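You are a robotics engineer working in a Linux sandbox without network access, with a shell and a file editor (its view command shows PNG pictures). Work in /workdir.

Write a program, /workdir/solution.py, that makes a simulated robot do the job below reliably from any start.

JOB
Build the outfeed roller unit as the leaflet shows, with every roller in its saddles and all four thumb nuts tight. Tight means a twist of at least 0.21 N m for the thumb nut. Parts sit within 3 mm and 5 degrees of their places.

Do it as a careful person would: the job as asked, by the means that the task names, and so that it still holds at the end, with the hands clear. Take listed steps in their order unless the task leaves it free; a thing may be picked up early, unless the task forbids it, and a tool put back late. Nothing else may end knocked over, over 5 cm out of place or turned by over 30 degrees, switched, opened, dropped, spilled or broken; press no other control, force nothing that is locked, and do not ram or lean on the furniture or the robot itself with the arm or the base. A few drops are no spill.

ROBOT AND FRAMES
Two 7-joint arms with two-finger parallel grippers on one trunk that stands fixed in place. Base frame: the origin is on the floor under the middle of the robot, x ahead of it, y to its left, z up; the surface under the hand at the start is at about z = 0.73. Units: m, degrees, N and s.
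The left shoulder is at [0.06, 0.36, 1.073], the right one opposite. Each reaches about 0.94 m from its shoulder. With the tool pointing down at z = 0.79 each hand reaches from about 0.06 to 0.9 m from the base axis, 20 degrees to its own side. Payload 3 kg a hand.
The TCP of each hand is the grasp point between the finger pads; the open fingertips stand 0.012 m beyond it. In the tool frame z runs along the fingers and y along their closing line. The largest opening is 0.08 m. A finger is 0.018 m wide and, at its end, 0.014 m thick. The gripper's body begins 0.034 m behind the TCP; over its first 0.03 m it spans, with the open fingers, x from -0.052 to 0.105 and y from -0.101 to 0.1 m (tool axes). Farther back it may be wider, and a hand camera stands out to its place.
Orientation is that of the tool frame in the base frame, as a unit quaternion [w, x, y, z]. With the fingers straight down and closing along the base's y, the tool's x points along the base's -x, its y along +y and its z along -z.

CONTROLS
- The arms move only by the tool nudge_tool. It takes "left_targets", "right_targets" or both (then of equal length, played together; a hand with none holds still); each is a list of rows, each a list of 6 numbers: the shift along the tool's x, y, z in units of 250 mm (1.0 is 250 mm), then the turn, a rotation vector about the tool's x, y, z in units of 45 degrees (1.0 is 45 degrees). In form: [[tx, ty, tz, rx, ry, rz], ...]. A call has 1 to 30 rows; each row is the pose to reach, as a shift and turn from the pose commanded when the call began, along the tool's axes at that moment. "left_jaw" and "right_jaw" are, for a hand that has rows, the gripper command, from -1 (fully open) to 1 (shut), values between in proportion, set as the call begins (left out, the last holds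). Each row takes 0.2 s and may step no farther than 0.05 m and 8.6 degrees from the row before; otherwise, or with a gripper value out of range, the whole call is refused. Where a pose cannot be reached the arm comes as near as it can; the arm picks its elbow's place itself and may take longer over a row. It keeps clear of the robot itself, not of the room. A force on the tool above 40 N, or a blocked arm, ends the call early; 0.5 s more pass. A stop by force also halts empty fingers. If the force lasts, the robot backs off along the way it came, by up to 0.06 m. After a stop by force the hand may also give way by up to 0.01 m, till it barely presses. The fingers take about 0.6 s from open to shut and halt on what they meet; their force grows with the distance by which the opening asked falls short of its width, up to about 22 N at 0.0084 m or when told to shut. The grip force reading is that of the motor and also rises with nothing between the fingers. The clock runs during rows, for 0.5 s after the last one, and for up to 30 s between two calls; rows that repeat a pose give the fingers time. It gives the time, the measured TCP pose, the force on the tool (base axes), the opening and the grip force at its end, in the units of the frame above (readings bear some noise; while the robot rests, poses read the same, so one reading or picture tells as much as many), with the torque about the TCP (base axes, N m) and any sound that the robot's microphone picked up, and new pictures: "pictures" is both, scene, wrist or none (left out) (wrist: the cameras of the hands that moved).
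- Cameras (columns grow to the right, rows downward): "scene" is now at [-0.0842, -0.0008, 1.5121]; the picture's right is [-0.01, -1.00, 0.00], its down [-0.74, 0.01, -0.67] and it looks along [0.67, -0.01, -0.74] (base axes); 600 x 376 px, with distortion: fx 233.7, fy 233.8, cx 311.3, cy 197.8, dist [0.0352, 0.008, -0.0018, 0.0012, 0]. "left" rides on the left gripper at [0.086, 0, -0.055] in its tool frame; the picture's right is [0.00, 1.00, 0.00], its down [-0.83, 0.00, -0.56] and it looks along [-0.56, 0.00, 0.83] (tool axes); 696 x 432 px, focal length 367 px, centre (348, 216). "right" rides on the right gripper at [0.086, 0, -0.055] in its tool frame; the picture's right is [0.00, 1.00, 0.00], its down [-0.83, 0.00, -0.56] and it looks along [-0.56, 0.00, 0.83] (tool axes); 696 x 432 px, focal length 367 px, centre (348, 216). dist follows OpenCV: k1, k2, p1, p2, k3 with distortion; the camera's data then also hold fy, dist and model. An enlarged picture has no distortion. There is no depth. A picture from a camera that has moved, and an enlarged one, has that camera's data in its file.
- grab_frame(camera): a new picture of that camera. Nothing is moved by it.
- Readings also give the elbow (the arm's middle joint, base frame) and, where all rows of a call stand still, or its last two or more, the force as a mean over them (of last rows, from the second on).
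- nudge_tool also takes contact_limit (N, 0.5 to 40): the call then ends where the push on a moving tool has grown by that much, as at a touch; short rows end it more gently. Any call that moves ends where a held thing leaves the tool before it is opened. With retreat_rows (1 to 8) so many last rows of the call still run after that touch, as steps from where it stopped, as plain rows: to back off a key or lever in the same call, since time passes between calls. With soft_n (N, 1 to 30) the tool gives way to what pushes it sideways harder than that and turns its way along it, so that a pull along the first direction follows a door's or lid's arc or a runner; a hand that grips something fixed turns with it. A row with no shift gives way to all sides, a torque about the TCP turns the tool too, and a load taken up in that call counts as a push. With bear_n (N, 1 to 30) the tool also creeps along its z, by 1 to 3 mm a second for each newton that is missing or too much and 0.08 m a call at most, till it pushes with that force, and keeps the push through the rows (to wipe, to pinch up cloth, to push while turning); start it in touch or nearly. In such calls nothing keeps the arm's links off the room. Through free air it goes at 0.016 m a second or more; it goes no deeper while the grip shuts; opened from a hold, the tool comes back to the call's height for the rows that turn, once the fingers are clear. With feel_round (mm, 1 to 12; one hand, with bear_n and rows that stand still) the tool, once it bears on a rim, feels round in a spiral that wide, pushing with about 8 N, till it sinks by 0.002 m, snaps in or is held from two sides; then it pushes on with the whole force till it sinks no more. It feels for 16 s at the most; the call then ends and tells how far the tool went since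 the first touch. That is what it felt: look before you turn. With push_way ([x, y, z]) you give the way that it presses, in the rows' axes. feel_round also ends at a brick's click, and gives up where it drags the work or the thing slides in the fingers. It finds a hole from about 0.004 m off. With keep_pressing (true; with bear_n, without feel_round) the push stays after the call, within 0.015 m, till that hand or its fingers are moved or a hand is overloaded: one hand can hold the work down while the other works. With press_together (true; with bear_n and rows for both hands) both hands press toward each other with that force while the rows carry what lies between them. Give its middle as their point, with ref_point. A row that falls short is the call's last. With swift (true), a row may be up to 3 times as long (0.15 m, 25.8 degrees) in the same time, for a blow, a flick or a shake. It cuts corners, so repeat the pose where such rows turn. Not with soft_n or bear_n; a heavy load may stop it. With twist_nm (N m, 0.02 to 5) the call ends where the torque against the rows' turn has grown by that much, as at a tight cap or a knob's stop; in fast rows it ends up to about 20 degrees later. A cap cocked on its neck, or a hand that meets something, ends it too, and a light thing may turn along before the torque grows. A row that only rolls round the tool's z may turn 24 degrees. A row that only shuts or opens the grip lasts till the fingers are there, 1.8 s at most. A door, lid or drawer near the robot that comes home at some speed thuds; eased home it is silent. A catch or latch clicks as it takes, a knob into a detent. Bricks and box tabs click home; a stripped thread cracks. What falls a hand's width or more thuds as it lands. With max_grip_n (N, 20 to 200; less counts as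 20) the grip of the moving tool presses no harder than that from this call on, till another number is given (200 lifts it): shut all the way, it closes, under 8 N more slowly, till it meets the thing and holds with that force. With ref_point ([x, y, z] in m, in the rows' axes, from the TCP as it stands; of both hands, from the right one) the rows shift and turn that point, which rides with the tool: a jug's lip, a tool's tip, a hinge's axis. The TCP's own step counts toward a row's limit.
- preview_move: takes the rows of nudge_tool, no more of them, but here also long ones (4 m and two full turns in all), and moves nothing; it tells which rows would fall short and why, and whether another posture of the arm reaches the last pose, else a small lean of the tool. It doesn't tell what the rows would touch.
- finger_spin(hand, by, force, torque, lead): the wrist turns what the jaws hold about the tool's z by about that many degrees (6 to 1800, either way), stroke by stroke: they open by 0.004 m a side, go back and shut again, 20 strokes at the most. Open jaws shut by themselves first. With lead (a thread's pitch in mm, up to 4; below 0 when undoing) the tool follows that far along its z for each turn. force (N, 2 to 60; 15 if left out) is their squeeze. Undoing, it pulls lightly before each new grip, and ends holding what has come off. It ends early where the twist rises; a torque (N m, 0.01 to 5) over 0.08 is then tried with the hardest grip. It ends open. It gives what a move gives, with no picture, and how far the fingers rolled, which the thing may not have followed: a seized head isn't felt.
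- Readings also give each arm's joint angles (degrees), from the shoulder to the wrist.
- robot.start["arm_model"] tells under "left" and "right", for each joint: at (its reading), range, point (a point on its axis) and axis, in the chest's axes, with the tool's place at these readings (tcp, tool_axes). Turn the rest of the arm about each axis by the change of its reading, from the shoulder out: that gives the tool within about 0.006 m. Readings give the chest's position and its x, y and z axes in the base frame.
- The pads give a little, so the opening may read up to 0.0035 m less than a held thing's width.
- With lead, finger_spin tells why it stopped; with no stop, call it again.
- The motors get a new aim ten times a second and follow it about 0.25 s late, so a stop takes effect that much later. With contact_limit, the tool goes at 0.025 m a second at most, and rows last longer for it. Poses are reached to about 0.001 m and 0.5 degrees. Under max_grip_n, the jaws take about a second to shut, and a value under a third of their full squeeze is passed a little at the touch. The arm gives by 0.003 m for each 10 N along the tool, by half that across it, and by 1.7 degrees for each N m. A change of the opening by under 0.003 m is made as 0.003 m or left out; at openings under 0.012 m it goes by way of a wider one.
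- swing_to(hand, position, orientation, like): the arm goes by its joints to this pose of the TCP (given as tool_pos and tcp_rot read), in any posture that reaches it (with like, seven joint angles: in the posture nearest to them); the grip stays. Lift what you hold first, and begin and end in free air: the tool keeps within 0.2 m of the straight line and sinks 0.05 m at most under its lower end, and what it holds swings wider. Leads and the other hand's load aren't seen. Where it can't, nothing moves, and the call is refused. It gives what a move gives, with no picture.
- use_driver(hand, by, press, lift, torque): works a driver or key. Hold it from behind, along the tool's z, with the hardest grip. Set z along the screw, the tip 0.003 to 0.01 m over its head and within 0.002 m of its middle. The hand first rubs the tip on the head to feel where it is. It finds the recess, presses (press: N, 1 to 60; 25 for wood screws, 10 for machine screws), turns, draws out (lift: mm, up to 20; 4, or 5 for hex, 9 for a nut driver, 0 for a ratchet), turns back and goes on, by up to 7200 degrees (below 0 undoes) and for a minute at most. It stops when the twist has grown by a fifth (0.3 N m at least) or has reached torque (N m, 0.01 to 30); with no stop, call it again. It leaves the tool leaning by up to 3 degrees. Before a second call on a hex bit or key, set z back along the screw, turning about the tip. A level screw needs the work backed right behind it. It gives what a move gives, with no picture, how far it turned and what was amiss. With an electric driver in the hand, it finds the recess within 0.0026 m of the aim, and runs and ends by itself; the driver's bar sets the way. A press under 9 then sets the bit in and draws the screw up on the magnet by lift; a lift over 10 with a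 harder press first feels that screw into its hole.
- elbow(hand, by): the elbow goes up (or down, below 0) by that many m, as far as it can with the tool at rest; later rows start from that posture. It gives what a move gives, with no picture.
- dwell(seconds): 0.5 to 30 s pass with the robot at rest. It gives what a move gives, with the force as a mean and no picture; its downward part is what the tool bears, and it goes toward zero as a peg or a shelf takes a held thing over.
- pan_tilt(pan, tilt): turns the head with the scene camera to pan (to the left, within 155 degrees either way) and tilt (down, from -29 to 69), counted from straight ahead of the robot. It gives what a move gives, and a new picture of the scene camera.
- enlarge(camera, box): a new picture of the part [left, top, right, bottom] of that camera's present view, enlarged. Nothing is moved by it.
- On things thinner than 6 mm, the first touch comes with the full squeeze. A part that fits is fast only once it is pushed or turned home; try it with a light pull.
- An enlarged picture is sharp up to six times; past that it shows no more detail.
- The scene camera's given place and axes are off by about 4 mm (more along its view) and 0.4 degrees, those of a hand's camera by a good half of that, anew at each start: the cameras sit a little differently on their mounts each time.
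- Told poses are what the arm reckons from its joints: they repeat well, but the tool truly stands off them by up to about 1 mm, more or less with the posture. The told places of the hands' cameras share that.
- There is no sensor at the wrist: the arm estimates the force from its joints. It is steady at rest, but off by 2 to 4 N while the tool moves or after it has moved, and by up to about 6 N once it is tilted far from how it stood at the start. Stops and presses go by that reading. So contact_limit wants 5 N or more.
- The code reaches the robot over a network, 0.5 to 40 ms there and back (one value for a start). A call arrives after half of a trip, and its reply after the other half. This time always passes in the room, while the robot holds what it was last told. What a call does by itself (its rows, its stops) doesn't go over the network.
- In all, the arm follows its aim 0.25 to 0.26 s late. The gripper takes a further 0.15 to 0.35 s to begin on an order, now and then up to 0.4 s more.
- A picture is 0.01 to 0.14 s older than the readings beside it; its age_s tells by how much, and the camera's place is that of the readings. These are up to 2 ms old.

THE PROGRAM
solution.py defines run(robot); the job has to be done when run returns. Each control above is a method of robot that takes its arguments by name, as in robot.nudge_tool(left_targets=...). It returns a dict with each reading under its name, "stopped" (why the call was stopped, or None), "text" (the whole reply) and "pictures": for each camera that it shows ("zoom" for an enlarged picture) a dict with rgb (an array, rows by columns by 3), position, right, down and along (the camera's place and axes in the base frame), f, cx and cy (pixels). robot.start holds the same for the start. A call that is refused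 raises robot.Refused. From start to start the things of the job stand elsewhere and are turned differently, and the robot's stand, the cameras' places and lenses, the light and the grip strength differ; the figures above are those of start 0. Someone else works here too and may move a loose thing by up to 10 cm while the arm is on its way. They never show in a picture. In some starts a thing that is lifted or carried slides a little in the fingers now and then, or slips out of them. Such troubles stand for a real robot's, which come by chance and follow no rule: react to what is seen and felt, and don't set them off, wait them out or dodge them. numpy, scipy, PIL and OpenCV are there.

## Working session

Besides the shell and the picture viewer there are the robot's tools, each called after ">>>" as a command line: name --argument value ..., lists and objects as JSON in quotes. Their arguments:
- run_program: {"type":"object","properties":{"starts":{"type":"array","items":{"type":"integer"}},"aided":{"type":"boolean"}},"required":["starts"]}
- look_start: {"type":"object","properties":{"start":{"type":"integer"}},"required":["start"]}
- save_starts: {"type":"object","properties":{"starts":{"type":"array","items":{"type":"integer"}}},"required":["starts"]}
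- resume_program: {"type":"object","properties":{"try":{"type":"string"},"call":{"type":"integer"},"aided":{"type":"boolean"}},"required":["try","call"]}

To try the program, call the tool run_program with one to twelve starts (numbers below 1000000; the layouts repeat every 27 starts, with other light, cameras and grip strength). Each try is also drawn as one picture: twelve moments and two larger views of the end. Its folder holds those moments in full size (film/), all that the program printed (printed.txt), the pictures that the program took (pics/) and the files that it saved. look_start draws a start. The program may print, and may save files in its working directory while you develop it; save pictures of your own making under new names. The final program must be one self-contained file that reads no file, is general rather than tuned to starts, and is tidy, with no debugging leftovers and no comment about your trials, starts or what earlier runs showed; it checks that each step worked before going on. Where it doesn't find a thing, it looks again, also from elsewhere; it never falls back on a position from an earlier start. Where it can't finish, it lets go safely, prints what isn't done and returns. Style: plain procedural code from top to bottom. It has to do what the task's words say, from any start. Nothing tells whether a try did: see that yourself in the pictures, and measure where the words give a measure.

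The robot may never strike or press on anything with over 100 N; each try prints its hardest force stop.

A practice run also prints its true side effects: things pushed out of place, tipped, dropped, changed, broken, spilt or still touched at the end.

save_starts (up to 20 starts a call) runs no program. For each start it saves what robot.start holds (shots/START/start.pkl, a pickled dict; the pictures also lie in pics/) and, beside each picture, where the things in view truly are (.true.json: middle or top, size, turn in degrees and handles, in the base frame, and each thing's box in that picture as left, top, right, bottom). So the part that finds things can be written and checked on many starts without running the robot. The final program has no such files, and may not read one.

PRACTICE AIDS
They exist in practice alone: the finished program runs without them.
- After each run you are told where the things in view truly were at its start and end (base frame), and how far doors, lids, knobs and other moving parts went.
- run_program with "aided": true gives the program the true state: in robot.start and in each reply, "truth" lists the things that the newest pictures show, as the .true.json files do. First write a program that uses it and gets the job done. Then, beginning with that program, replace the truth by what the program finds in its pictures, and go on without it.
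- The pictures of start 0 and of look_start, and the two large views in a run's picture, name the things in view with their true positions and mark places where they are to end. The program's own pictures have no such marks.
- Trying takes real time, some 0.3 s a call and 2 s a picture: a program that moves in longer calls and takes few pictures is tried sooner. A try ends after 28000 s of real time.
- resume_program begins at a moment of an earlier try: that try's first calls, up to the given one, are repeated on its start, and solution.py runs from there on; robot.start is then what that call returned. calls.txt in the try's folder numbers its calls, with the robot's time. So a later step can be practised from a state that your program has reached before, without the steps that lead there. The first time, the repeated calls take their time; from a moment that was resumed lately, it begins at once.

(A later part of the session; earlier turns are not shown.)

>>> run_program --starts '[0,1,2,3,5,6,7,8,9,10,12,13]' --aided true

```text
start 0: the program ran to its end; ended at 70 s after 81 calls; force stops 0; side effects: none; picture: runs/010_start0/film.png
truly, at the start (base frame, m): side rail middle [0.531, 0.06, 0.756], turned -90.0 degrees; keeper strip middle [0.66, -0.252, 0.753], turned 0.0 degrees; side rail middle [0.805, 0.06, 0.756], turned -90.0 degrees; keeper strip middle [0.66, -0.307, 0.753], turned 0.0 degrees; nylon saddle middle [0.462, -0.239, 0.741], turned 62.0 degrees; nylon saddle middle [0.502, -0.153, 0.75], turned -85.0 degrees; nylon saddle middle [0.486, 0.129, 0.75], turned 84.0 degrees; nylon saddle middle [0.692, -0.355, 0.741], turned -169.0 degrees; nylon saddle middle [0.482, -0.04, 0.75], turned 102.0 degrees; nylon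 saddle middle [0.854, 0.052, 0.741], turned 93.0 degrees; nylon saddle middle [0.766, -0.179, 0.75], turned 81.0 degrees; nylon saddle middle [0.599, -0.181, 0.75], turned 25.0 degrees; steel roller middle [0.535, 0.341, 0.759], turned 0.0 degrees; steel roller middle [0.605, 0.341, 0.759], turned 0.0 degrees; steel roller middle [0.675, 0.341, 0.759], turned 0.0 degrees; steel roller middle [0.83, 0.37, 0.757], turned -77.0 degrees
truly, at the end (base frame, m): side rail middle [0.531, 0.06, 0.756], turned -90.0 degrees; keeper strip middle [0.66, -0.252, 0.753], turned 0.0 degrees; side rail middle [0.805, 0.06, 0.756], turned -90.0 degrees; keeper strip middle [0.66, -0.307, 0.753], turned 0.0 degrees; nylon saddle middle [0.462, -0.239, 0.741], turned 62.0 degrees; nylon saddle middle [0.502, -0.153, 0.75], turned -85.0 degrees; nylon saddle middle [0.486, 0.129, 0.75], turned 84.0 degrees; nylon saddle middle [0.692, -0.355, 0.741], turned -169.0 degrees; nylon saddle middle [0.482, -0.04, 0.75], turned 102.0 degrees; nylon saddle middle [0.854, 0.052, 0.741], turned 93.0 degrees; nylon saddle middle [0.766, -0.179, 0.75], turned 81.0 degrees; nylon saddle middle [0.599, -0.181, 0.75], turned 25.0 degrees; steel roller middle [0.535, 0.341, 0.759], turned 0.0 degrees; steel roller middle [0.605, 0.341, 0.759], turned 0.0 degrees; steel roller middle [0.675, 0.341, 0.759], turned 0.0 degrees; steel roller middle [0.83, 0.37, 0.757], turned -77.0 degrees

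start 1: the program ran to its end; ended at 65 s after 79 calls; force stops 0; side effects: none; picture: runs/010_start1/film.png
truly, at the start (base frame, m): side rail middle [0.431, 0.06, 0.756], turned -90.0 degrees; keeper strip middle [0.56, -0.252, 0.753], turned 0.0 degrees; side rail middle [0.705, 0.06, 0.756], turned -90.0 degrees; keeper strip middle [0.56, -0.307, 0.753], turned 0.0 degrees; nylon saddle middle [0.433, -0.116, 0.75], turned 122.0 degrees; nylon saddle middle [0.357, -0.138, 0.738], turned 133.0 degrees; nylon saddle middle [0.735, -0.242, 0.75], turned -149.0 degrees; nylon saddle middle [0.351, -0.015, 0.742], turned 92.0 degrees; nylon saddle middle [0.425, -0.19, 0.75], turned -13.0 degrees; nylon saddle middle [0.599, -0.212, 0.75], turned 87.0 degrees; nylon saddle middle [0.571, -0.133, 0.75], turned -93.0 degrees; nylon saddle middle [0.767, 0.058, 0.738], turned 73.0 degrees; steel roller middle [0.435, 0.341, 0.759], turned 0.0 degrees; steel roller middle [0.505, 0.341, 0.759], turned 0.0 degrees; steel roller middle [0.575, 0.341, 0.759], turned 0.0 degrees; steel roller middle [0.708, 0.331, 0.757], turned 24.0 degrees
truly, at the end (base frame, m): side rail middle [0.431, 0.06, 0.756], turned -90.0 degrees; keeper strip middle [0.56, -0.252, 0.753], turned 0.0 degrees; side rail middle [0.705, 0.06, 0.756], turned -90.0 degrees; keeper strip middle [0.56, -0.307, 0.753], turned 0.0 degrees; nylon saddle middle [0.433, -0.116, 0.75], turned 122.0 degrees; nylon saddle middle [0.357, -0.138, 0.738], turned 133.0 degrees; nylon saddle middle [0.735, -0.242, 0.75], turned -149.0 degrees; nylon saddle middle [0.351, -0.015, 0.742], turned 92.0 degrees; nylon saddle middle [0.425, -0.19, 0.75], turned -13.0 degrees;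 nylon saddle middle [0.599, -0.212, 0.75], turned 87.0 degrees; nylon saddle middle [0.571, -0.133, 0.75], turned -93.0 degrees; nylon saddle middle [0.767, 0.058, 0.738], turned 73.0 degrees; steel roller middle [0.435, 0.341, 0.759], turned 0.0 degrees; steel roller middle [0.505, 0.341, 0.759], turned 0.0 degrees; steel roller middle [0.575, 0.341, 0.759], turned 0.0 degrees; steel roller middle [0.708, 0.331, 0.757], turned 24.0 degrees

start 2: the program ran to its end; ended at 78 s after 76 calls; force stops 0; side effects: none; picture: runs/010_start2/film.png
truly, at the start (base frame, m): side rail middle [0.581, 0.06, 0.756], turned -90.0 degrees; keeper strip middle [0.71, -0.252, 0.753], turned 0.0 degrees; side rail middle [0.855, 0.06, 0.756], turned -90.0 degrees; keeper strip middle [0.71, -0.307, 0.753], turned 0.0 degrees; nylon saddle middle [0.517, 0.103, 0.745], turned 23.0 degrees; nylon saddle middle [0.521, -0.296, 0.746], turned 135.0 degrees; nylon saddle middle [0.888, -0.229, 0.75], turned 128.0 degrees; nylon saddle middle [0.536, 0.003, 0.75], turned -112.0 degrees; nylon saddle middle [0.518, -0.111, 0.745], turned 0.0 degrees; nylon saddle middle [0.675, -0.158, 0.75], turned -172.0 degrees; nylon saddle middle [0.501, -0.047, 0.738], turned -100.0 degrees; nylon saddle middle [0.913, -0.178, 0.738], turned 72.0 degrees; steel roller middle [0.585, 0.341, 0.759], turned 0.0 degrees; steel roller middle [0.655, 0.341, 0.759], turned 0.0 degrees; steel roller middle [0.725, 0.341, 0.759], turned 0.0 degrees; steel roller middle [0.83, 0.326, 0.757], turned -169.0 degrees
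truly, at the end (base frame, m): side rail middle [0.581, 0.06, 0.756], turned -90.0 degrees; keeper strip middle [0.71, -0.252, 0.753], turned 0.0 degrees; side rail middle [0.855, 0.06, 0.756], turned -90.0 degrees; keeper strip middle [0.71, -0.307, 0.753], turned 0.0 degrees; nylon saddle middle [0.517, 0.103, 0.745], turned 23.0 degrees; nylon saddle middle [0.521, -0.296, 0.746], turned 135.0 degrees; nylon saddle middle [0.888, -0.229, 0.75], turned 128.0 degrees; nylon saddle middle [0.536, 0.003, 0.75], turned -112.0 degrees; nylon saddle middle [0.518, -0.111, 0.745], turned 0.0 degrees; nylon saddle middle [0.675, -0.158, 0.75], turned -172.0 degrees; nylon saddle middle [0.501, -0.047, 0.738], turned -100.0 degrees; nylon saddle middle [0.913, -0.178, 0.738], turned 72.0 degrees; steel roller middle [0.585, 0.341, 0.759], turned 0.0 degrees; steel roller middle [0.655, 0.341, 0.759], turned 0.0 degrees; steel roller middle [0.725, 0.341, 0.759], turned 0.0 degrees; steel roller middle [0.83, 0.326, 0.757], turned -169.0 degrees

start 3: the program ran to its end; ended at 64 s after 74 calls; force stops 0; side effects: none; picture: runs/010_start3/film.png
truly, at the start (base frame, m): side rail middle [0.581, -0.09, 0.756], turned -90.0 degrees; keeper strip middle [0.71, -0.402, 0.753], turned 0.0 degrees; side rail middle [0.923, -0.181, 0.743], turned 90.0 degrees; keeper strip middle [0.71, -0.457, 0.753], turned 0.0 degrees; nylon saddle middle [0.507, -0.236, 0.738], turned -87.0 degrees; nylon saddle middle [0.512, -0.383, 0.738], turned -136.0 degrees; nylon saddle middle [0.666, -0.29, 0.75], turned 7.0 degrees; nylon saddle middle [0.609, -0.271, 0.75], turned 7.0 degrees; nylon saddle middle [0.607, -0.509, 0.741], turned 163.0 degrees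; nylon saddle middle [0.811, -0.514, 0.738], turned -175.0 degrees; nylon saddle middle [0.505, -0.099, 0.738], turned -89.0 degrees; nylon saddle middle [0.545, -0.329, 0.75], turned -132.0 degrees; steel roller middle [0.585, 0.191, 0.759], turned 0.0 degrees; steel roller middle [0.655, 0.191, 0.759], turned 0.0 degrees; steel roller middle [0.725, 0.191, 0.759], turned 0.0 degrees; steel roller middle [0.868, 0.169, 0.757], turned -162.0 degrees
truly, at the end (base frame, m): side rail middle [0.581, -0.09, 0.756], turned -90.0 degrees; keeper strip middle [0.71, -0.402, 0.753], turned 0.0 degrees; side rail middle [0.923, -0.181, 0.743], turned 90.0 degrees; keeper strip middle [0.71, -0.457, 0.753], turned 0.0 degrees; nylon saddle middle [0.507, -0.236, 0.738], turned -87.0 degrees; nylon saddle middle [0.512, -0.383, 0.738], turned -136.0 degrees; nylon saddle middle [0.666, -0.29, 0.75], turned 7.0 degrees; nylon saddle middle [0.609, -0.271, 0.75], turned 7.0 degrees; nylon saddle middle [0.607, -0.509, 0.741], turned 163.0 degrees; nylon saddle middle [0.811, -0.514, 0.738], turned -175.0 degrees; nylon saddle middle [0.505, -0.099, 0.738], turned -89.0 degrees; nylon saddle middle [0.545, -0.329, 0.75], turned -132.0 degrees; steel roller middle [0.585, 0.191, 0.759], turned 0.0 degrees; steel roller middle [0.655, 0.191, 0.759], turned 0.0 degrees; steel roller middle [0.725, 0.191, 0.759], turned 0.0 degrees; steel roller middle [0.868, 0.169, 0.757], turned -162.0 degrees

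start 5: the program ran to its end; ended at 73 s after 80 calls; force stops 0; side effects: none; picture: runs/010_start5/film.png
truly, at the start (base frame, m): side rail middle [0.518, 0.054, 0.756], turned -89.0 degrees; keeper strip middle [0.66, -0.252, 0.753], turned 0.0 degrees; side rail middle [0.805, 0.06, 0.756], turned -90.0 degrees; keeper strip middle [0.66, -0.307, 0.753], turned 0.0 degrees; nylon saddle middle [0.462, -0.31, 0.738], turned -62.0 degrees; nylon saddle middle [0.522, -0.157, 0.75], turned 51.0 degrees; nylon saddle middle [0.466, -0.07, 0.745], turned -24.0 degrees; nylon saddle middle [0.853, -0.073, 0.745], turned 174.0 degrees; nylon saddle middle [0.6, -0.359, 0.738], turned -127.0 degrees; nylon saddle middle [0.455, -0.25, 0.738], turned -60.0 degrees; nylon saddle middle [0.86, -0.17, 0.742], turned 79.0 degrees; nylon saddle middle [0.729, -0.155, 0.75], turned -132.0 degrees; steel roller middle [0.535, 0.341, 0.759], turned 0.0 degrees; steel roller middle [0.605, 0.341, 0.759], turned 0.0 degrees; steel roller middle [0.813, 0.359, 0.757], turned 166.0 degrees; steel roller middle [0.745, 0.341, 0.759], turned 0.0 degrees
truly, at the end (base frame, m): side rail middle [0.518, 0.054, 0.756], turned -89.0 degrees; keeper strip middle [0.66, -0.252, 0.753], turned 0.0 degrees; side rail middle [0.805, 0.06, 0.756], turned -90.0 degrees; keeper strip middle [0.66, -0.307, 0.753], turned 0.0 degrees; nylon saddle middle [0.462, -0.31, 0.738], turned -62.0 degrees; nylon saddle middle [0.522, -0.157, 0.75], turned 51.0 degrees; nylon saddle middle [0.466, -0.07, 0.745], turned -24.0 degrees; nylon saddle middle [0.853, -0.073, 0.745], turned 174.0 degrees; nylon saddle middle [0.6, -0.359, 0.738], turned -127.0 degrees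; nylon saddle middle [0.455, -0.25, 0.738], turned -60.0 degrees; nylon saddle middle [0.86, -0.17, 0.742], turned 79.0 degrees; nylon saddle middle [0.729, -0.155, 0.75], turned -132.0 degrees; steel roller middle [0.535, 0.341, 0.759], turned 0.0 degrees; steel roller middle [0.605, 0.341, 0.759], turned 0.0 degrees; steel roller middle [0.813, 0.359, 0.757], turned 166.0 degrees; steel roller middle [0.745, 0.341, 0.759], turned 0.0 degrees

start 6: the program ran to its end; ended at 67 s after 76 calls; force stops 0; side effects: none; picture: runs/010_start6/film.png
truly, at the start (base frame, m): side rail middle [0.481, 0.11, 0.756], turned -90.0 degrees; keeper strip middle [0.61, -0.202, 0.753], turned 0.0 degrees; side rail middle [0.755, 0.11, 0.756], turned -90.0 degrees; keeper strip middle [0.61, -0.257, 0.753], turned 0.0 degrees; nylon saddle middle [0.48, -0.123, 0.75], turned -94.0 degrees; nylon saddle middle [0.434, 0.007, 0.75], turned -73.0 degrees; nylon saddle middle [0.789, -0.111, 0.75], turned 15.0 degrees; nylon saddle middle [0.652, -0.142, 0.75], turned -84.0 degrees; nylon saddle middle [0.802, 0.131, 0.745], turned -7.0 degrees; nylon saddle middle [0.419, -0.151, 0.745], turned -9.0 degrees; nylon saddle middle [0.602, -0.071, 0.75], turned 98.0 degrees; nylon saddle middle [0.555, -0.309, 0.738], turned 176.0 degrees; steel roller middle [0.485, 0.391, 0.759], turned 0.0 degrees; steel roller middle [0.555, 0.391, 0.759], turned 0.0 degrees; steel roller middle [0.625, 0.391, 0.759], turned 0.0 degrees; steel roller middle [0.774, 0.435, 0.757], turned -14.0 degrees
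truly, at the end (base frame, m): side rail middle [0.481, 0.11, 0.756], turned -90.0 degrees; keeper strip middle [0.61, -0.202, 0.753], turned 0.0 degrees; side rail middle [0.755, 0.11, 0.756], turned -90.0 degrees; keeper strip middle [0.61, -0.257, 0.753], turned 0.0 degrees; nylon saddle middle [0.48, -0.123, 0.75], turned -94.0 degrees; nylon saddle middle [0.434, 0.007, 0.75], turned -73.0 degrees; nylon saddle middle [0.789, -0.111, 0.75], turned 15.0 degrees; nylon saddle middle [0.652, -0.142, 0.75], turned -84.0 degrees; nylon saddle middle [0.802, 0.131, 0.745], turned -7.0 degrees; nylon saddle middle [0.419, -0.151, 0.745], turned -9.0 degrees; nylon saddle middle [0.602, -0.071, 0.75], turned 98.0 degrees; nylon saddle middle [0.555, -0.309, 0.738], turned 176.0 degrees; steel roller middle [0.485, 0.391, 0.759], turned 0.0 degrees; steel roller middle [0.555, 0.391, 0.759], turned 0.0 degrees; steel roller middle [0.625, 0.391, 0.759], turned 0.0 degrees; steel roller middle [0.774, 0.435, 0.757], turned -14.0 degrees

start 7: the program ran to its end; ended at 68 s after 80 calls; force stops 0; side effects: none; picture: runs/010_start7/film.png
truly, at the start (base frame, m): side rail middle [0.531, 0.06, 0.756], turned -90.0 degrees; keeper strip middle [0.66, -0.252, 0.753], turned 0.0 degrees; side rail middle [0.805, 0.06, 0.756], turned -90.0 degrees; keeper strip middle [0.66, -0.307, 0.753], turned 0.0 degrees; nylon saddle middle [0.612, -0.177, 0.75], turned -28.0 degrees; nylon saddle middle [0.562, -0.126, 0.75], turned 167.0 degrees; nylon saddle middle [0.465, -0.107, 0.741], turned 24.0 degrees; nylon saddle middle [0.861, -0.063, 0.738], turned -63.0 degrees; nylon saddle middle [0.521, -0.134, 0.75], turned 57.0 degrees; nylon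 saddle middle [0.752, -0.183, 0.75], turned 170.0 degrees; nylon saddle middle [0.548, -0.212, 0.75], turned 22.0 degrees; nylon saddle middle [0.67, -0.138, 0.75], turned 109.0 degrees; steel roller middle [0.535, 0.341, 0.759], turned 0.0 degrees; steel roller middle [0.605, 0.341, 0.759], turned 0.0 degrees; steel roller middle [0.675, 0.341, 0.759], turned 0.0 degrees; steel roller middle [0.795, 0.347, 0.757], turned 109.0 degrees
truly, at the end (base frame, m): side rail middle [0.531, 0.06, 0.756], turned -90.0 degrees; keeper strip middle [0.66, -0.252, 0.753], turned 0.0 degrees; side rail middle [0.805, 0.06, 0.756], turned -90.0 degrees; keeper strip middle [0.66, -0.307, 0.753], turned 0.0 degrees; nylon saddle middle [0.612, -0.177, 0.75], turned -28.0 degrees; nylon saddle middle [0.562, -0.126, 0.75], turned 167.0 degrees; nylon saddle middle [0.465, -0.107, 0.741], turned 24.0 degrees; nylon saddle middle [0.861, -0.063, 0.738], turned -63.0 degrees; nylon saddle middle [0.521, -0.134, 0.75], turned 57.0 degrees; nylon saddle middle [0.752, -0.183, 0.75], turned 170.0 degrees; nylon saddle middle [0.548, -0.212, 0.75], turned 22.0 degrees; nylon saddle middle [0.67, -0.138, 0.75], turned 109.0 degrees; steel roller middle [0.535, 0.341, 0.759], turned 0.0 degrees; steel roller middle [0.605, 0.341, 0.759], turned 0.0 degrees; steel roller middle [0.675, 0.341, 0.759], turned 0.0 degrees; steel roller middle [0.795, 0.347, 0.757], turned 109.0 degrees

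start 8: the program ran to its end; ended at 69 s after 81 calls; force stops 0; side effects: none; picture: runs/010_start8/film.png
truly, at the start (base frame, m): side rail middle [0.481, -0.04, 0.756], turned -90.0 degrees; keeper strip middle [0.61, -0.352, 0.753], turned 0.0 degrees; side rail middle [0.755, -0.04, 0.756], turned -90.0 degrees; keeper strip middle [0.61, -0.407, 0.753], turned 0.0 degrees; nylon saddle middle [0.415, -0.244, 0.741], turned -75.0 degrees; nylon saddle middle [0.504, -0.269, 0.75], turned 160.0 degrees; nylon saddle middle [0.464, -0.218, 0.75], turned -119.0 degrees; nylon saddle middle [0.617, -0.303, 0.75], turned -159.0 degrees; nylon saddle middle [0.674, -0.463, 0.742], turned 82.0 degrees; nylon saddle middle [0.433, -0.001, 0.75], turned 101.0 degrees; nylon saddle middle [0.708, -0.224, 0.75], turned -179.0 degrees; nylon saddle middle [0.659, -0.224, 0.75], turned -61.0 degrees; steel roller middle [0.485, 0.241, 0.759], turned 0.0 degrees; steel roller middle [0.555, 0.241, 0.759], turned 0.0 degrees; steel roller middle [0.625, 0.241, 0.759], turned 0.0 degrees; steel roller middle [0.695, 0.241, 0.759], turned 0.0 degrees
truly, at the end (base frame, m): side rail middle [0.481, -0.04, 0.756], turned -90.0 degrees; keeper strip middle [0.61, -0.352, 0.753], turned 0.0 degrees; side rail middle [0.755, -0.04, 0.756], turned -90.0 degrees; keeper strip middle [0.61, -0.407, 0.753], turned 0.0 degrees; nylon saddle middle [0.415, -0.244, 0.741], turned -75.0 degrees; nylon saddle middle [0.504, -0.269, 0.75], turned 160.0 degrees; nylon saddle middle [0.464, -0.218, 0.75], turned -119.0 degrees; nylon saddle middle [0.617, -0.303, 0.75], turned -159.0 degrees; nylon saddle middle [0.674, -0.463, 0.742], turned 82.0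 degrees; nylon saddle middle [0.433, -0.001, 0.75], turned 101.0 degrees; nylon saddle middle [0.708, -0.224, 0.75], turned -179.0 degrees; nylon saddle middle [0.659, -0.224, 0.75], turned -61.0 degrees; steel roller middle [0.485, 0.241, 0.759], turned 0.0 degrees; steel roller middle [0.555, 0.241, 0.759], turned 0.0 degrees; steel roller middle [0.625, 0.241, 0.759], turned 0.0 degrees; steel roller middle [0.695, 0.241, 0.759], turned 0.0 degrees

start 9: the program ran to its end; ended at 65 s after 75 calls; force stops 0; side effects: none; picture: runs/010_start9/film.png
truly, at the start (base frame, m): side rail middle [0.409, -0.128, 0.756], turned 86.0 degrees; keeper strip middle [0.56, -0.352, 0.753], turned 0.0 degrees; side rail middle [0.705, -0.04, 0.756], turned -90.0 degrees; keeper strip middle [0.56, -0.407, 0.753], turned 0.0 degrees; nylon saddle middle [0.397, -0.306, 0.75], turned -27.0 degrees; nylon saddle middle [0.369, -0.366, 0.745], turned 171.0 degrees; nylon saddle middle [0.753, -0.215, 0.745], turned -4.0 degrees; nylon saddle middle [0.543, -0.453, 0.745], turned -47.0 degrees; nylon saddle middle [0.759, -0.072, 0.738], turned 89.0 degrees; nylon saddle middle [0.437, -0.295, 0.75], turned -174.0 degrees; nylon saddle middle [0.613, -0.457, 0.738], turned -137.0 degrees; nylon saddle middle [0.466, -0.229, 0.75], turned 149.0 degrees; steel roller middle [0.435, 0.241, 0.759], turned 0.0 degrees; steel roller middle [0.505, 0.241, 0.759], turned 0.0 degrees; steel roller middle [0.575, 0.241, 0.759], turned 0.0 degrees; steel roller middle [0.645, 0.241, 0.759], turned 0.0 degrees
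truly, at the end (base frame, m): side rail middle [0.409, -0.128, 0.756], turned 86.0 degrees; keeper strip middle [0.56, -0.352, 0.753], turned 0.0 degrees; side rail middle [0.705, -0.04, 0.756], turned -90.0 degrees; keeper strip middle [0.56, -0.407, 0.753], turned 0.0 degrees; nylon saddle middle [0.397, -0.306, 0.75], turned -27.0 degrees; nylon saddle middle [0.369, -0.366, 0.745], turned 171.0 degrees; nylon saddle middle [0.753, -0.215, 0.745], turned -4.0 degrees; nylon saddle middle [0.543, -0.453, 0.745], turned -47.0 degrees; nylon saddle middle [0.759, -0.072, 0.738], turned 89.0 degrees; nylon saddle middle [0.437, -0.295, 0.75], turned -174.0 degrees; nylon saddle middle [0.613, -0.457, 0.738], turned -137.0 degrees; nylon saddle middle [0.466, -0.229, 0.75], turned 149.0 degrees; steel roller middle [0.435, 0.241, 0.759], turned 0.0 degrees; steel roller middle [0.505, 0.241, 0.759], turned 0.0 degrees; steel roller middle [0.575, 0.241, 0.759], turned 0.0 degrees; steel roller middle [0.645, 0.241, 0.759], turned 0.0 degrees

start 10: the program ran to its end; ended at 61 s after 75 calls; force stops 0; side effects: none; picture: runs/010_start10/film.png
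truly, at the start (base frame, m): side rail middle [0.581, -0.04, 0.756], turned -90.0 degrees; keeper strip middle [0.71, -0.352, 0.753], turned 0.0 degrees; side rail middle [0.855, -0.04, 0.756], turned -90.0 degrees; keeper strip middle [0.71, -0.407, 0.753], turned 0.0 degrees; nylon saddle middle [0.533, -0.118, 0.75], turned -51.0 degrees; nylon saddle middle [0.581, -0.242, 0.75], turned -95.0 degrees; nylon saddle middle [0.517, -0.069, 0.745], turned 150.0 degrees; nylon saddle middle [0.919, -0.318, 0.738], turned -111.0 degrees; nylon saddle middle [0.741, -0.247, 0.75], turned -111.0 degrees; nylon saddle middle [0.556, -0.304, 0.75], turned 36.0 degrees; nylon saddle middle [0.51, -0.293, 0.741], turned -107.0 degrees; nylon saddle middle [0.544, -0.23, 0.75], turned 115.0 degrees; steel roller middle [0.585, 0.241, 0.759], turned 0.0 degrees; steel roller middle [0.655, 0.241, 0.759], turned 0.0 degrees; steel roller middle [0.725, 0.241, 0.759], turned 0.0 degrees; steel roller middle [0.839, 0.219, 0.757], turned 77.0 degrees
truly, at the end (base frame, m): side rail middle [0.581, -0.04, 0.756], turned -90.0 degrees; keeper strip middle [0.71, -0.352, 0.753], turned 0.0 degrees; side rail middle [0.855, -0.04, 0.756], turned -90.0 degrees; keeper strip middle [0.71, -0.407, 0.753], turned 0.0 degrees; nylon saddle middle [0.533, -0.118, 0.75], turned -51.0 degrees; nylon saddle middle [0.581, -0.242, 0.75], turned -95.0 degrees; nylon saddle middle [0.517, -0.069, 0.745], turned 150.0 degrees; nylon saddle middle [0.919, -0.318, 0.738], turned -111.0 degrees; nylon saddle middle [0.741, -0.247, 0.75], turned -111.0 degrees; nylon saddle middle [0.556, -0.304, 0.75], turned 36.0 degrees; nylon saddle middle [0.51, -0.293, 0.741], turned -107.0 degrees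; nylon saddle middle [0.544, -0.23, 0.75], turned 115.0 degrees; steel roller middle [0.585, 0.241, 0.759], turned 0.0 degrees; steel roller middle [0.655, 0.241, 0.759], turned 0.0 degrees; steel roller middle [0.725, 0.241, 0.759], turned 0.0 degrees; steel roller middle [0.839, 0.219, 0.757], turned 77.0 degrees

start 12: the program ran to its end; ended at 74 s after 75 calls; force stops 0; side effects: none; picture: runs/010_start12/film.png
truly, at the start (base frame, m): side rail middle [0.481, 0.01, 0.756], turned -90.0 degrees; keeper strip middle [0.61, -0.302, 0.753], turned 0.0 degrees; side rail middle [0.768, 0.029, 0.756], turned 103.0 degrees; keeper strip middle [0.61, -0.357, 0.753], turned 0.0 degrees; nylon saddle middle [0.518, -0.252, 0.75], turned -162.0 degrees; nylon saddle middle [0.441, -0.069, 0.75], turned 79.0 degrees; nylon saddle middle [0.431, -0.275, 0.75], turned 110.0 degrees; nylon saddle middle [0.629, -0.229, 0.75], turned -105.0 degrees; nylon saddle middle [0.455, -0.409, 0.741], turned -161.0 degrees; nylon saddle middle [0.586, -0.413, 0.738], turned -179.0 degrees; nylon saddle middle [0.435, -0.194, 0.75], turned -65.0 degrees; nylon saddle middle [0.644, -0.4, 0.746], turned 138.0 degrees; steel roller middle [0.441, 0.299, 0.757], turned 8.0 degrees; steel roller middle [0.555, 0.291, 0.759], turned 0.0 degrees; steel roller middle [0.625, 0.291, 0.759], turned 0.0 degrees; steel roller middle [0.8, 0.303, 0.755], turned -75.0 degrees
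truly, at the end (base frame, m): side rail middle [0.481, 0.01, 0.756], turned -90.0 degrees; keeper strip middle [0.61, -0.302, 0.753], turned 0.0 degrees; side rail middle [0.768, 0.029, 0.756], turned 103.0 degrees; keeper strip middle [0.61, -0.357, 0.753], turned 0.0 degrees; nylon saddle middle [0.518, -0.252, 0.75], turned -162.0 degrees; nylon saddle middle [0.441, -0.069, 0.75], turned 79.0 degrees; nylon saddle middle [0.431, -0.275, 0.75], turned 110.0 degrees; nylon saddle middle [0.629, -0.229, 0.75], turned -105.0 degrees; nylon saddle middle [0.455, -0.409, 0.741], turned -161.0 degrees; nylon saddle middle [0.586, -0.413, 0.738], turned -179.0 degrees; nylon saddle middle [0.435, -0.194, 0.75], turned -65.0 degrees; nylon saddle middle [0.644, -0.4, 0.746], turned 138.0 degrees; steel roller middle [0.441, 0.299, 0.757], turned 8.0 degrees; steel roller middle [0.555, 0.291, 0.759], turned 0.0 degrees; steel roller middle [0.625, 0.291, 0.759], turned 0.0 degrees; steel roller middle [0.8, 0.303, 0.755], turned -75.0 degrees

start 13: the program ran to its end; ended at 72 s after 81 calls; force stops 0; side effects: none; picture: runs/010_start13/film.png
truly, at the start (base frame, m): side rail middle [0.531, 0.06, 0.756], turned -90.0 degrees; keeper strip middle [0.66, -0.252, 0.753], turned 0.0 degrees; side rail middle [0.839, 0.215, 0.756], turned 95.0 degrees; keeper strip middle [0.66, -0.307, 0.753], turned 0.0 degrees; nylon saddle middle [0.678, -0.355, 0.741], turned 84.0 degrees; nylon saddle middle [0.47, -0.261, 0.746], turned -145.0 degrees; nylon saddle middle [0.492, 0.17, 0.75], turned 110.0 degrees; nylon saddle middle [0.671, -0.136, 0.75], turned -75.0 degrees; nylon saddle middle [0.465, 0.048, 0.745], turned 17.0 degrees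; nylon saddle middle [0.855, -0.044, 0.741], turned 91.0 degrees; nylon saddle middle [0.465, -0.034, 0.741], turned 135.0 degrees; nylon saddle middle [0.822, -0.102, 0.75], turned 86.0 degrees; steel roller middle [0.535, 0.341, 0.759], turned 0.0 degrees; steel roller middle [0.605, 0.341, 0.759], turned 0.0 degrees; steel roller middle [0.675, 0.341, 0.759], turned 0.0 degrees; steel roller middle [0.745, 0.341, 0.759], turned 0.0 degrees
truly, at the end (base frame, m): side rail middle [0.531, 0.06, 0.756], turned -90.0 degrees; keeper strip middle [0.66, -0.252, 0.753], turned 0.0 degrees; side rail middle [0.839, 0.215, 0.756], turned 95.0 degrees; keeper strip middle [0.66, -0.307, 0.753], turned 0.0 degrees; nylon saddle middle [0.678, -0.355, 0.741], turned 84.0 degrees; nylon saddle middle [0.47, -0.261, 0.746], turned -145.0 degrees; nylon saddle middle [0.492, 0.17, 0.75], turned 110.0 degrees; nylon saddle middle [0.671, -0.136, 0.75], turned -75.0 degrees; nylon saddle middle [0.465, 0.048, 0.745], turned 17.0 degrees; nylon saddle middle [0.855, -0.044, 0.741], turned 91.0 degrees; nylon saddle middle [0.465, -0.034, 0.741], turned 135.0 degrees; nylon saddle middle [0.822, -0.102, 0.75], turned 86.0 degrees; steel roller middle [0.535, 0.341, 0.759], turned 0.0 degrees; steel roller middle [0.605, 0.341, 0.759], turned 0.0 degrees; steel roller middle [0.675, 0.341, 0.759], turned 0.0 degrees; steel roller middle [0.745, 0.341, 0.759], turned 0.0 degrees
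```

```bash
cd /workdir; ls; ls src dev runs; wc -l src/*.py; cat src/a_geometry.py src/b_shapes.py src/c_parts.py
```

```text
dev
pics
runs
shots
solution.py
src
start0
v
dev:
bundle.py
cams.pkl
exp1.py
exp2.py
exp3.py
exp4.py
lib0.py
lib1.py
meas1.py
meas2.py
meas3.py
meas4.py
meas5.py
meas6.py
meas7.py
mont.py
t_seeds.py
t_vis.py
tile.py
vis.py

runs:
002_start0
003_start0
004_start0
005_start0
005_start1
005_start2
005_start3
005_start5
005_start6
006_start0
006_start1
006_start10
006_start11
006_start12
006_start2
006_start3
006_start4
006_start5
006_start6
006_start8
006_start9
007_start0
008_start0
009_start0
010_start0
010_start1
010_start10
010_start12
010_start13
010_start2
010_start3
010_start5
010_start6
010_start7
010_start8
010_start9

src:
a_geometry.py
b_shapes.py
c_parts.py
d_edges.py
e_search.py
f_motion.py
g_room.py
h_looking.py
   52 src/a_geometry.py
   54 src/b_shapes.py
   67 src/c_parts.py
  137 src/d_edges.py
  149 src/e_search.py
   80 src/f_motion.py
  104 src/g_room.py
   78 src/h_looking.py
  721 total
import itertools
from types import SimpleNamespace as Record

import cv2
import numpy as np
from numpy.lib.stride_tricks import sliding_window_view
from scipy.spatial.transform import Rotation

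MM = 0.001
X, Y, Z = np.eye(3)


# ---------------------------------------------------------------- poses (4 x 4 matrices)

def turn(axis, degrees):
    return Rotation.from_rotvec(np.multiply.outer(np.radians(degrees), axis)).as_matrix()


def angle_of(rotation):
    return np.degrees(np.arccos(np.clip((np.trace(rotation, axis1=-2, axis2=-1) - 1) / 2, -1, 1)))


def unit(vector):
    return vector / np.maximum(np.linalg.norm(vector, axis=-1, keepdims=True), 1e-12)


def frame(place=(0, 0, 0), rotation=np.eye(3)):
    place, rotation = np.asarray(place, float), np.asarray(rotation)
    pose = np.zeros(np.broadcast_shapes(place.shape[:-1], rotation.shape[:-2]) + (4, 4))
    pose[..., :3, :3], pose[..., :3, 3], pose[..., 3, 3] = rotation, place, 1
    return pose


def inverse(pose):
    back = np.swapaxes(pose[..., :3, :3], -1, -2)
    return frame(-(back @ pose[..., :3, 3:])[..., 0], back)


def apply(pose, points):
    return points @ np.swapaxes(pose[..., :3, :3], -1, -2) + pose[..., None, :3, 3]


def shifted(pose, shift):
    return frame(shift) @ pose


def distance(first, second):
    return np.linalg.norm(first[..., :3, 3] - second[..., :3, 3], axis=-1)


def grid(*axes):
    return np.array(list(itertools.product(*axes)), float)


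# ---------------------------------------------------------------- shapes (given in mm)

def block(xs, ys, zs):
    """A convex solid: its corners, and its faces as normals and offsets."""
    low, high = np.sort([xs, ys, zs]).T * MM
    return Record(corners=grid(xs, ys, zs) * MM, normals=np.r_[np.eye(3), -np.eye(3)], offsets=np.r_[high, -low],
                  radius=None)


def spokes(axis, count):
    return turn(axis, np.arange(count) * 360 / count) @ np.roll(axis, 1)


def rod(start, end, diameter):
    """A cylinder along a coordinate axis, as a convex solid."""
    start, end, radius = np.multiply(start, MM), np.multiply(end, MM), diameter / 2 * MM
    axis = unit(end - start)
    out = spokes(axis, 16)
    return Record(corners=np.r_[start + radius * out, end + radius * out], normals=np.r_[out, [axis, -axis]],
                  offsets=np.r_[out @ start + 0.98 * radius, axis @ end, -axis @ start],
                  radius=radius, start=start, end=end, axis=axis)


def loop(corners):
    return list(zip(corners, np.roll(corners, -1, axis=0)))


def ring(middle, axis, diameter, count=16):
    return loop(middle + spokes(axis, count) * diameter / 2 / np.cos(np.pi / count))


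def rectangle(x, z, length, width):
    return loop(np.array([(-1, -1, 0), (1, -1, 0), (1, 1, 0), (-1, 1, 0)]) * (length / 2, width / 2, 0) + (x, 0, z))


def prism(half_profile, width):
    """The edges of a shape with a mirrored (x, z) profile, drawn out along y."""
    profile = half_profile + [(-x, z) for x, z in half_profile[::-1]]
    near, far = (np.array([(x, y, z) for x, z in profile]) for y in (-width / 2, width / 2))
    return loop(near) + loop(far) + list(zip(near, far))


def shape(name, solids, edges, spacing, **more):
    """Solids hide things and collide; the edges, as points with directions, are what pictures show."""
    points, tangents = [], []
    for start, end in np.array(edges, float):
        count = max(1, round(np.linalg.norm(end - start) / spacing))
        points += [(start + (end - start) * (i + 0.5) / count) * MM for i in range(count)]
        tangents += [unit(end - start)] * count
    corners = np.concatenate([solid.corners for solid in solids])
    return Record(name=name, solids=solids, points=np.array(points), tangents=np.array(tangents), corners=corners,
                  spacing=spacing * MM, size=np.ptp(corners, axis=0), **more)


# ---------------------------------------------------------------- the parts (mm; x along each, z up as built)

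def turns(axis, angles):
    return turn(axis, np.array(angles, float))


def combined(*sets):
    """Every product of one matrix from each set."""
    result = sets[0]
    for more in sets[1:]:
        result = (result[:, None] @ more[None]).reshape((-1,) + more.shape[1:])
    return result


STUDS = grid((-128, 128), (-74, 74))
POCKETS = (-93, -31, 31, 93)
HALF_TURNS = turns(Z, (0, 180))
QUARTER_ROLLS = turns(X, (0, 90, 180, 270))
TILTS = np.r_[[np.eye(3)], turns(X, (-28, 28)), turns(Y, (-28, 28))]

BASE = shape(
    "base", [block((-148, 148), (-90, 90), (-18, 0))] + [rod((x, y, 0), (x, y, 49), 7.7) for x, y in STUDS],
    prism([(148, -17.2), (148, -0.8)], 180) + [edge for x, y in STUDS for edge in ring((x, y, 50.6), Z, 6.1, 8)], 7,
    count=1, outline=rectangle(0, 0, 296, 180), rests=turns(Z, (0, -1, 1)), doubt=(5, 5, 10), tint=(0, 0, 0))

RAIL = shape(
    "side rail", [block((-144, 144), (-13, 13), (-17, 5))] + [block((s * 112, s * 144), (-13, 13), (-17, 17)) for s in (-1, 1)],
    prism([(143.7, -16.7), (143.7, 16.7), (112.2, 16.7), (112.2, 4.6)], 25.8)
    + [edge for x in POCKETS for edge in rectangle(x, 4, 25, 17)]
    + [edge for x, z in grid((-128, 128), (-16.5, 16.5)) for edge in ring((x, 0, z), Z, 9, 8)], 5,
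    count=2, outline=rectangle(0, 7, 288, 25), rests=combined(turns(Z, (0, -1, 1)), QUARTER_ROLLS), doubt=(15, 7.5, 12.5),
    tint=(5, -10, 5))

SADDLE = shape(
    "saddle", [block((-12, 12), (-8, 8), (-11, 0))] + [block((s * 5.6, s * 12), (-8, 8), (-11, 11)) for s in (-1, 1)],
    prism([(11.9, -10.7), (11.9, 10.7), (5.6, 10.7), (5.6, -0.2)], 15.85), 2.5,
    count=8, outline=None, doubt=(5, 5, 10), tint=(-0.6, 0, 1.6),
    rests=combined(turns(Z, range(0, 360, 15)), TILTS, np.r_[turns(X, (0, 90, 180)), turns(Y, (90,))]))

ROLLER = shape(
    "roller", [rod((-55, 0, 0), (55, 0, 0), 36.2)] + [rod((s * 60, 0, 0), (s * 81.5, 0, 0), 9.85) for s in (-1, 1)],
    [edge for s in (-1, 1) for edge in ring((s * 56.1, 0, 0), X, 34.3, 20) + ring((s * 81.6, 0, 0), X, 9.5, 8)], 5,
    count=4, outline=rectangle(0, 0, 112, 37) + [((s * 62, y, 0), (s * 82, y, 0)) for s, y in grid((-1, 1), (-5, 5))],
    rests=combined(turns(Z, (0, -2, 2)), turns(Y, (0, -7, 7))), doubt=(10, 5, 10), tint=(0, 0, 0))

KEEPER = shape(
    "keeper strip", [block((-144, 144), (-11, 11), (-4, 4))],
    prism([(143.7, -3.7), (143.7, 3.7)], 21.9) + [edge for x in (-128, 128) for edge in ring((x, 0, 3.7), Z, 9.5, 10)], 5,
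    count=2, outline=rectangle(0, 3, 288, 23), rests=combined(turns(Z, (0, -1, 1)), turns(Y, (0, -2, 2))), doubt=(10, 5, 10),
    tint=(-4, 4, 0))

NUT = shape(
    "thumb nut", [rod((0, 0, -1.6), (0, 0, 7), 29.3), rod((0, 0, -7.5), (0, 0, -2), 16)],
    ring((0, 0, 7.5), Z, 28.3, 24) + ring((0, 0, -2.1), Z, 29, 24) + ring((0, 0, -7.5), Z, 16, 14)
    + ring((0, 0, 7.5), Z, 7.8, 10) + ring((0, 0, -7.5), Z, 7.8, 10), 3,
    count=4, outline=None, doubt=(5, 5, 10), tint=(0.5, 0.5, -1),
    rests=np.r_[turns(X, (0, 180)), combined(turns(Z, range(0, 360, 30)), turns(X, (18, 36, 90, 155)))])

LEAFLET = shape("leaflet", [block((-215, 215), (0, 300), (-3, 3))], [(a + 148.5 * Y, b + 148.5 * Y) for a, b in rectangle(0, 0, 420, 297)], 12)

FINGERS = shape("open fingers", [block((-20, 20), (-100, 100), (-120, -110))], [
    np.add(edge, 40 * Y) * (1, side, 1) for side in (-1, 1) for edge in (
        ((6.5, 1, 11.38), (6.5, 8, 11.38)), ((-8.9, 0.5, -5.58), (-8.9, 7.5, -5.58)), ((8.76, 0.5, -5.58), (8.76, 7.5, -5.58)),
        ((-8.75, 0, -6), (-8.75, 0, 0)), ((-8.75, 0, 5), (-8.75, 0, 8)), ((5, 0, 11.9), (2, 0, 11.9)),
        ((-2, 0, 11.9), (-5, 0, 11.9)), ((8.75, 9.48, -5.5), (8.75, 9.48, 7)), ((7, 7.8, -5.58), (-7, 7.8, -5.58)))], 1)
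```

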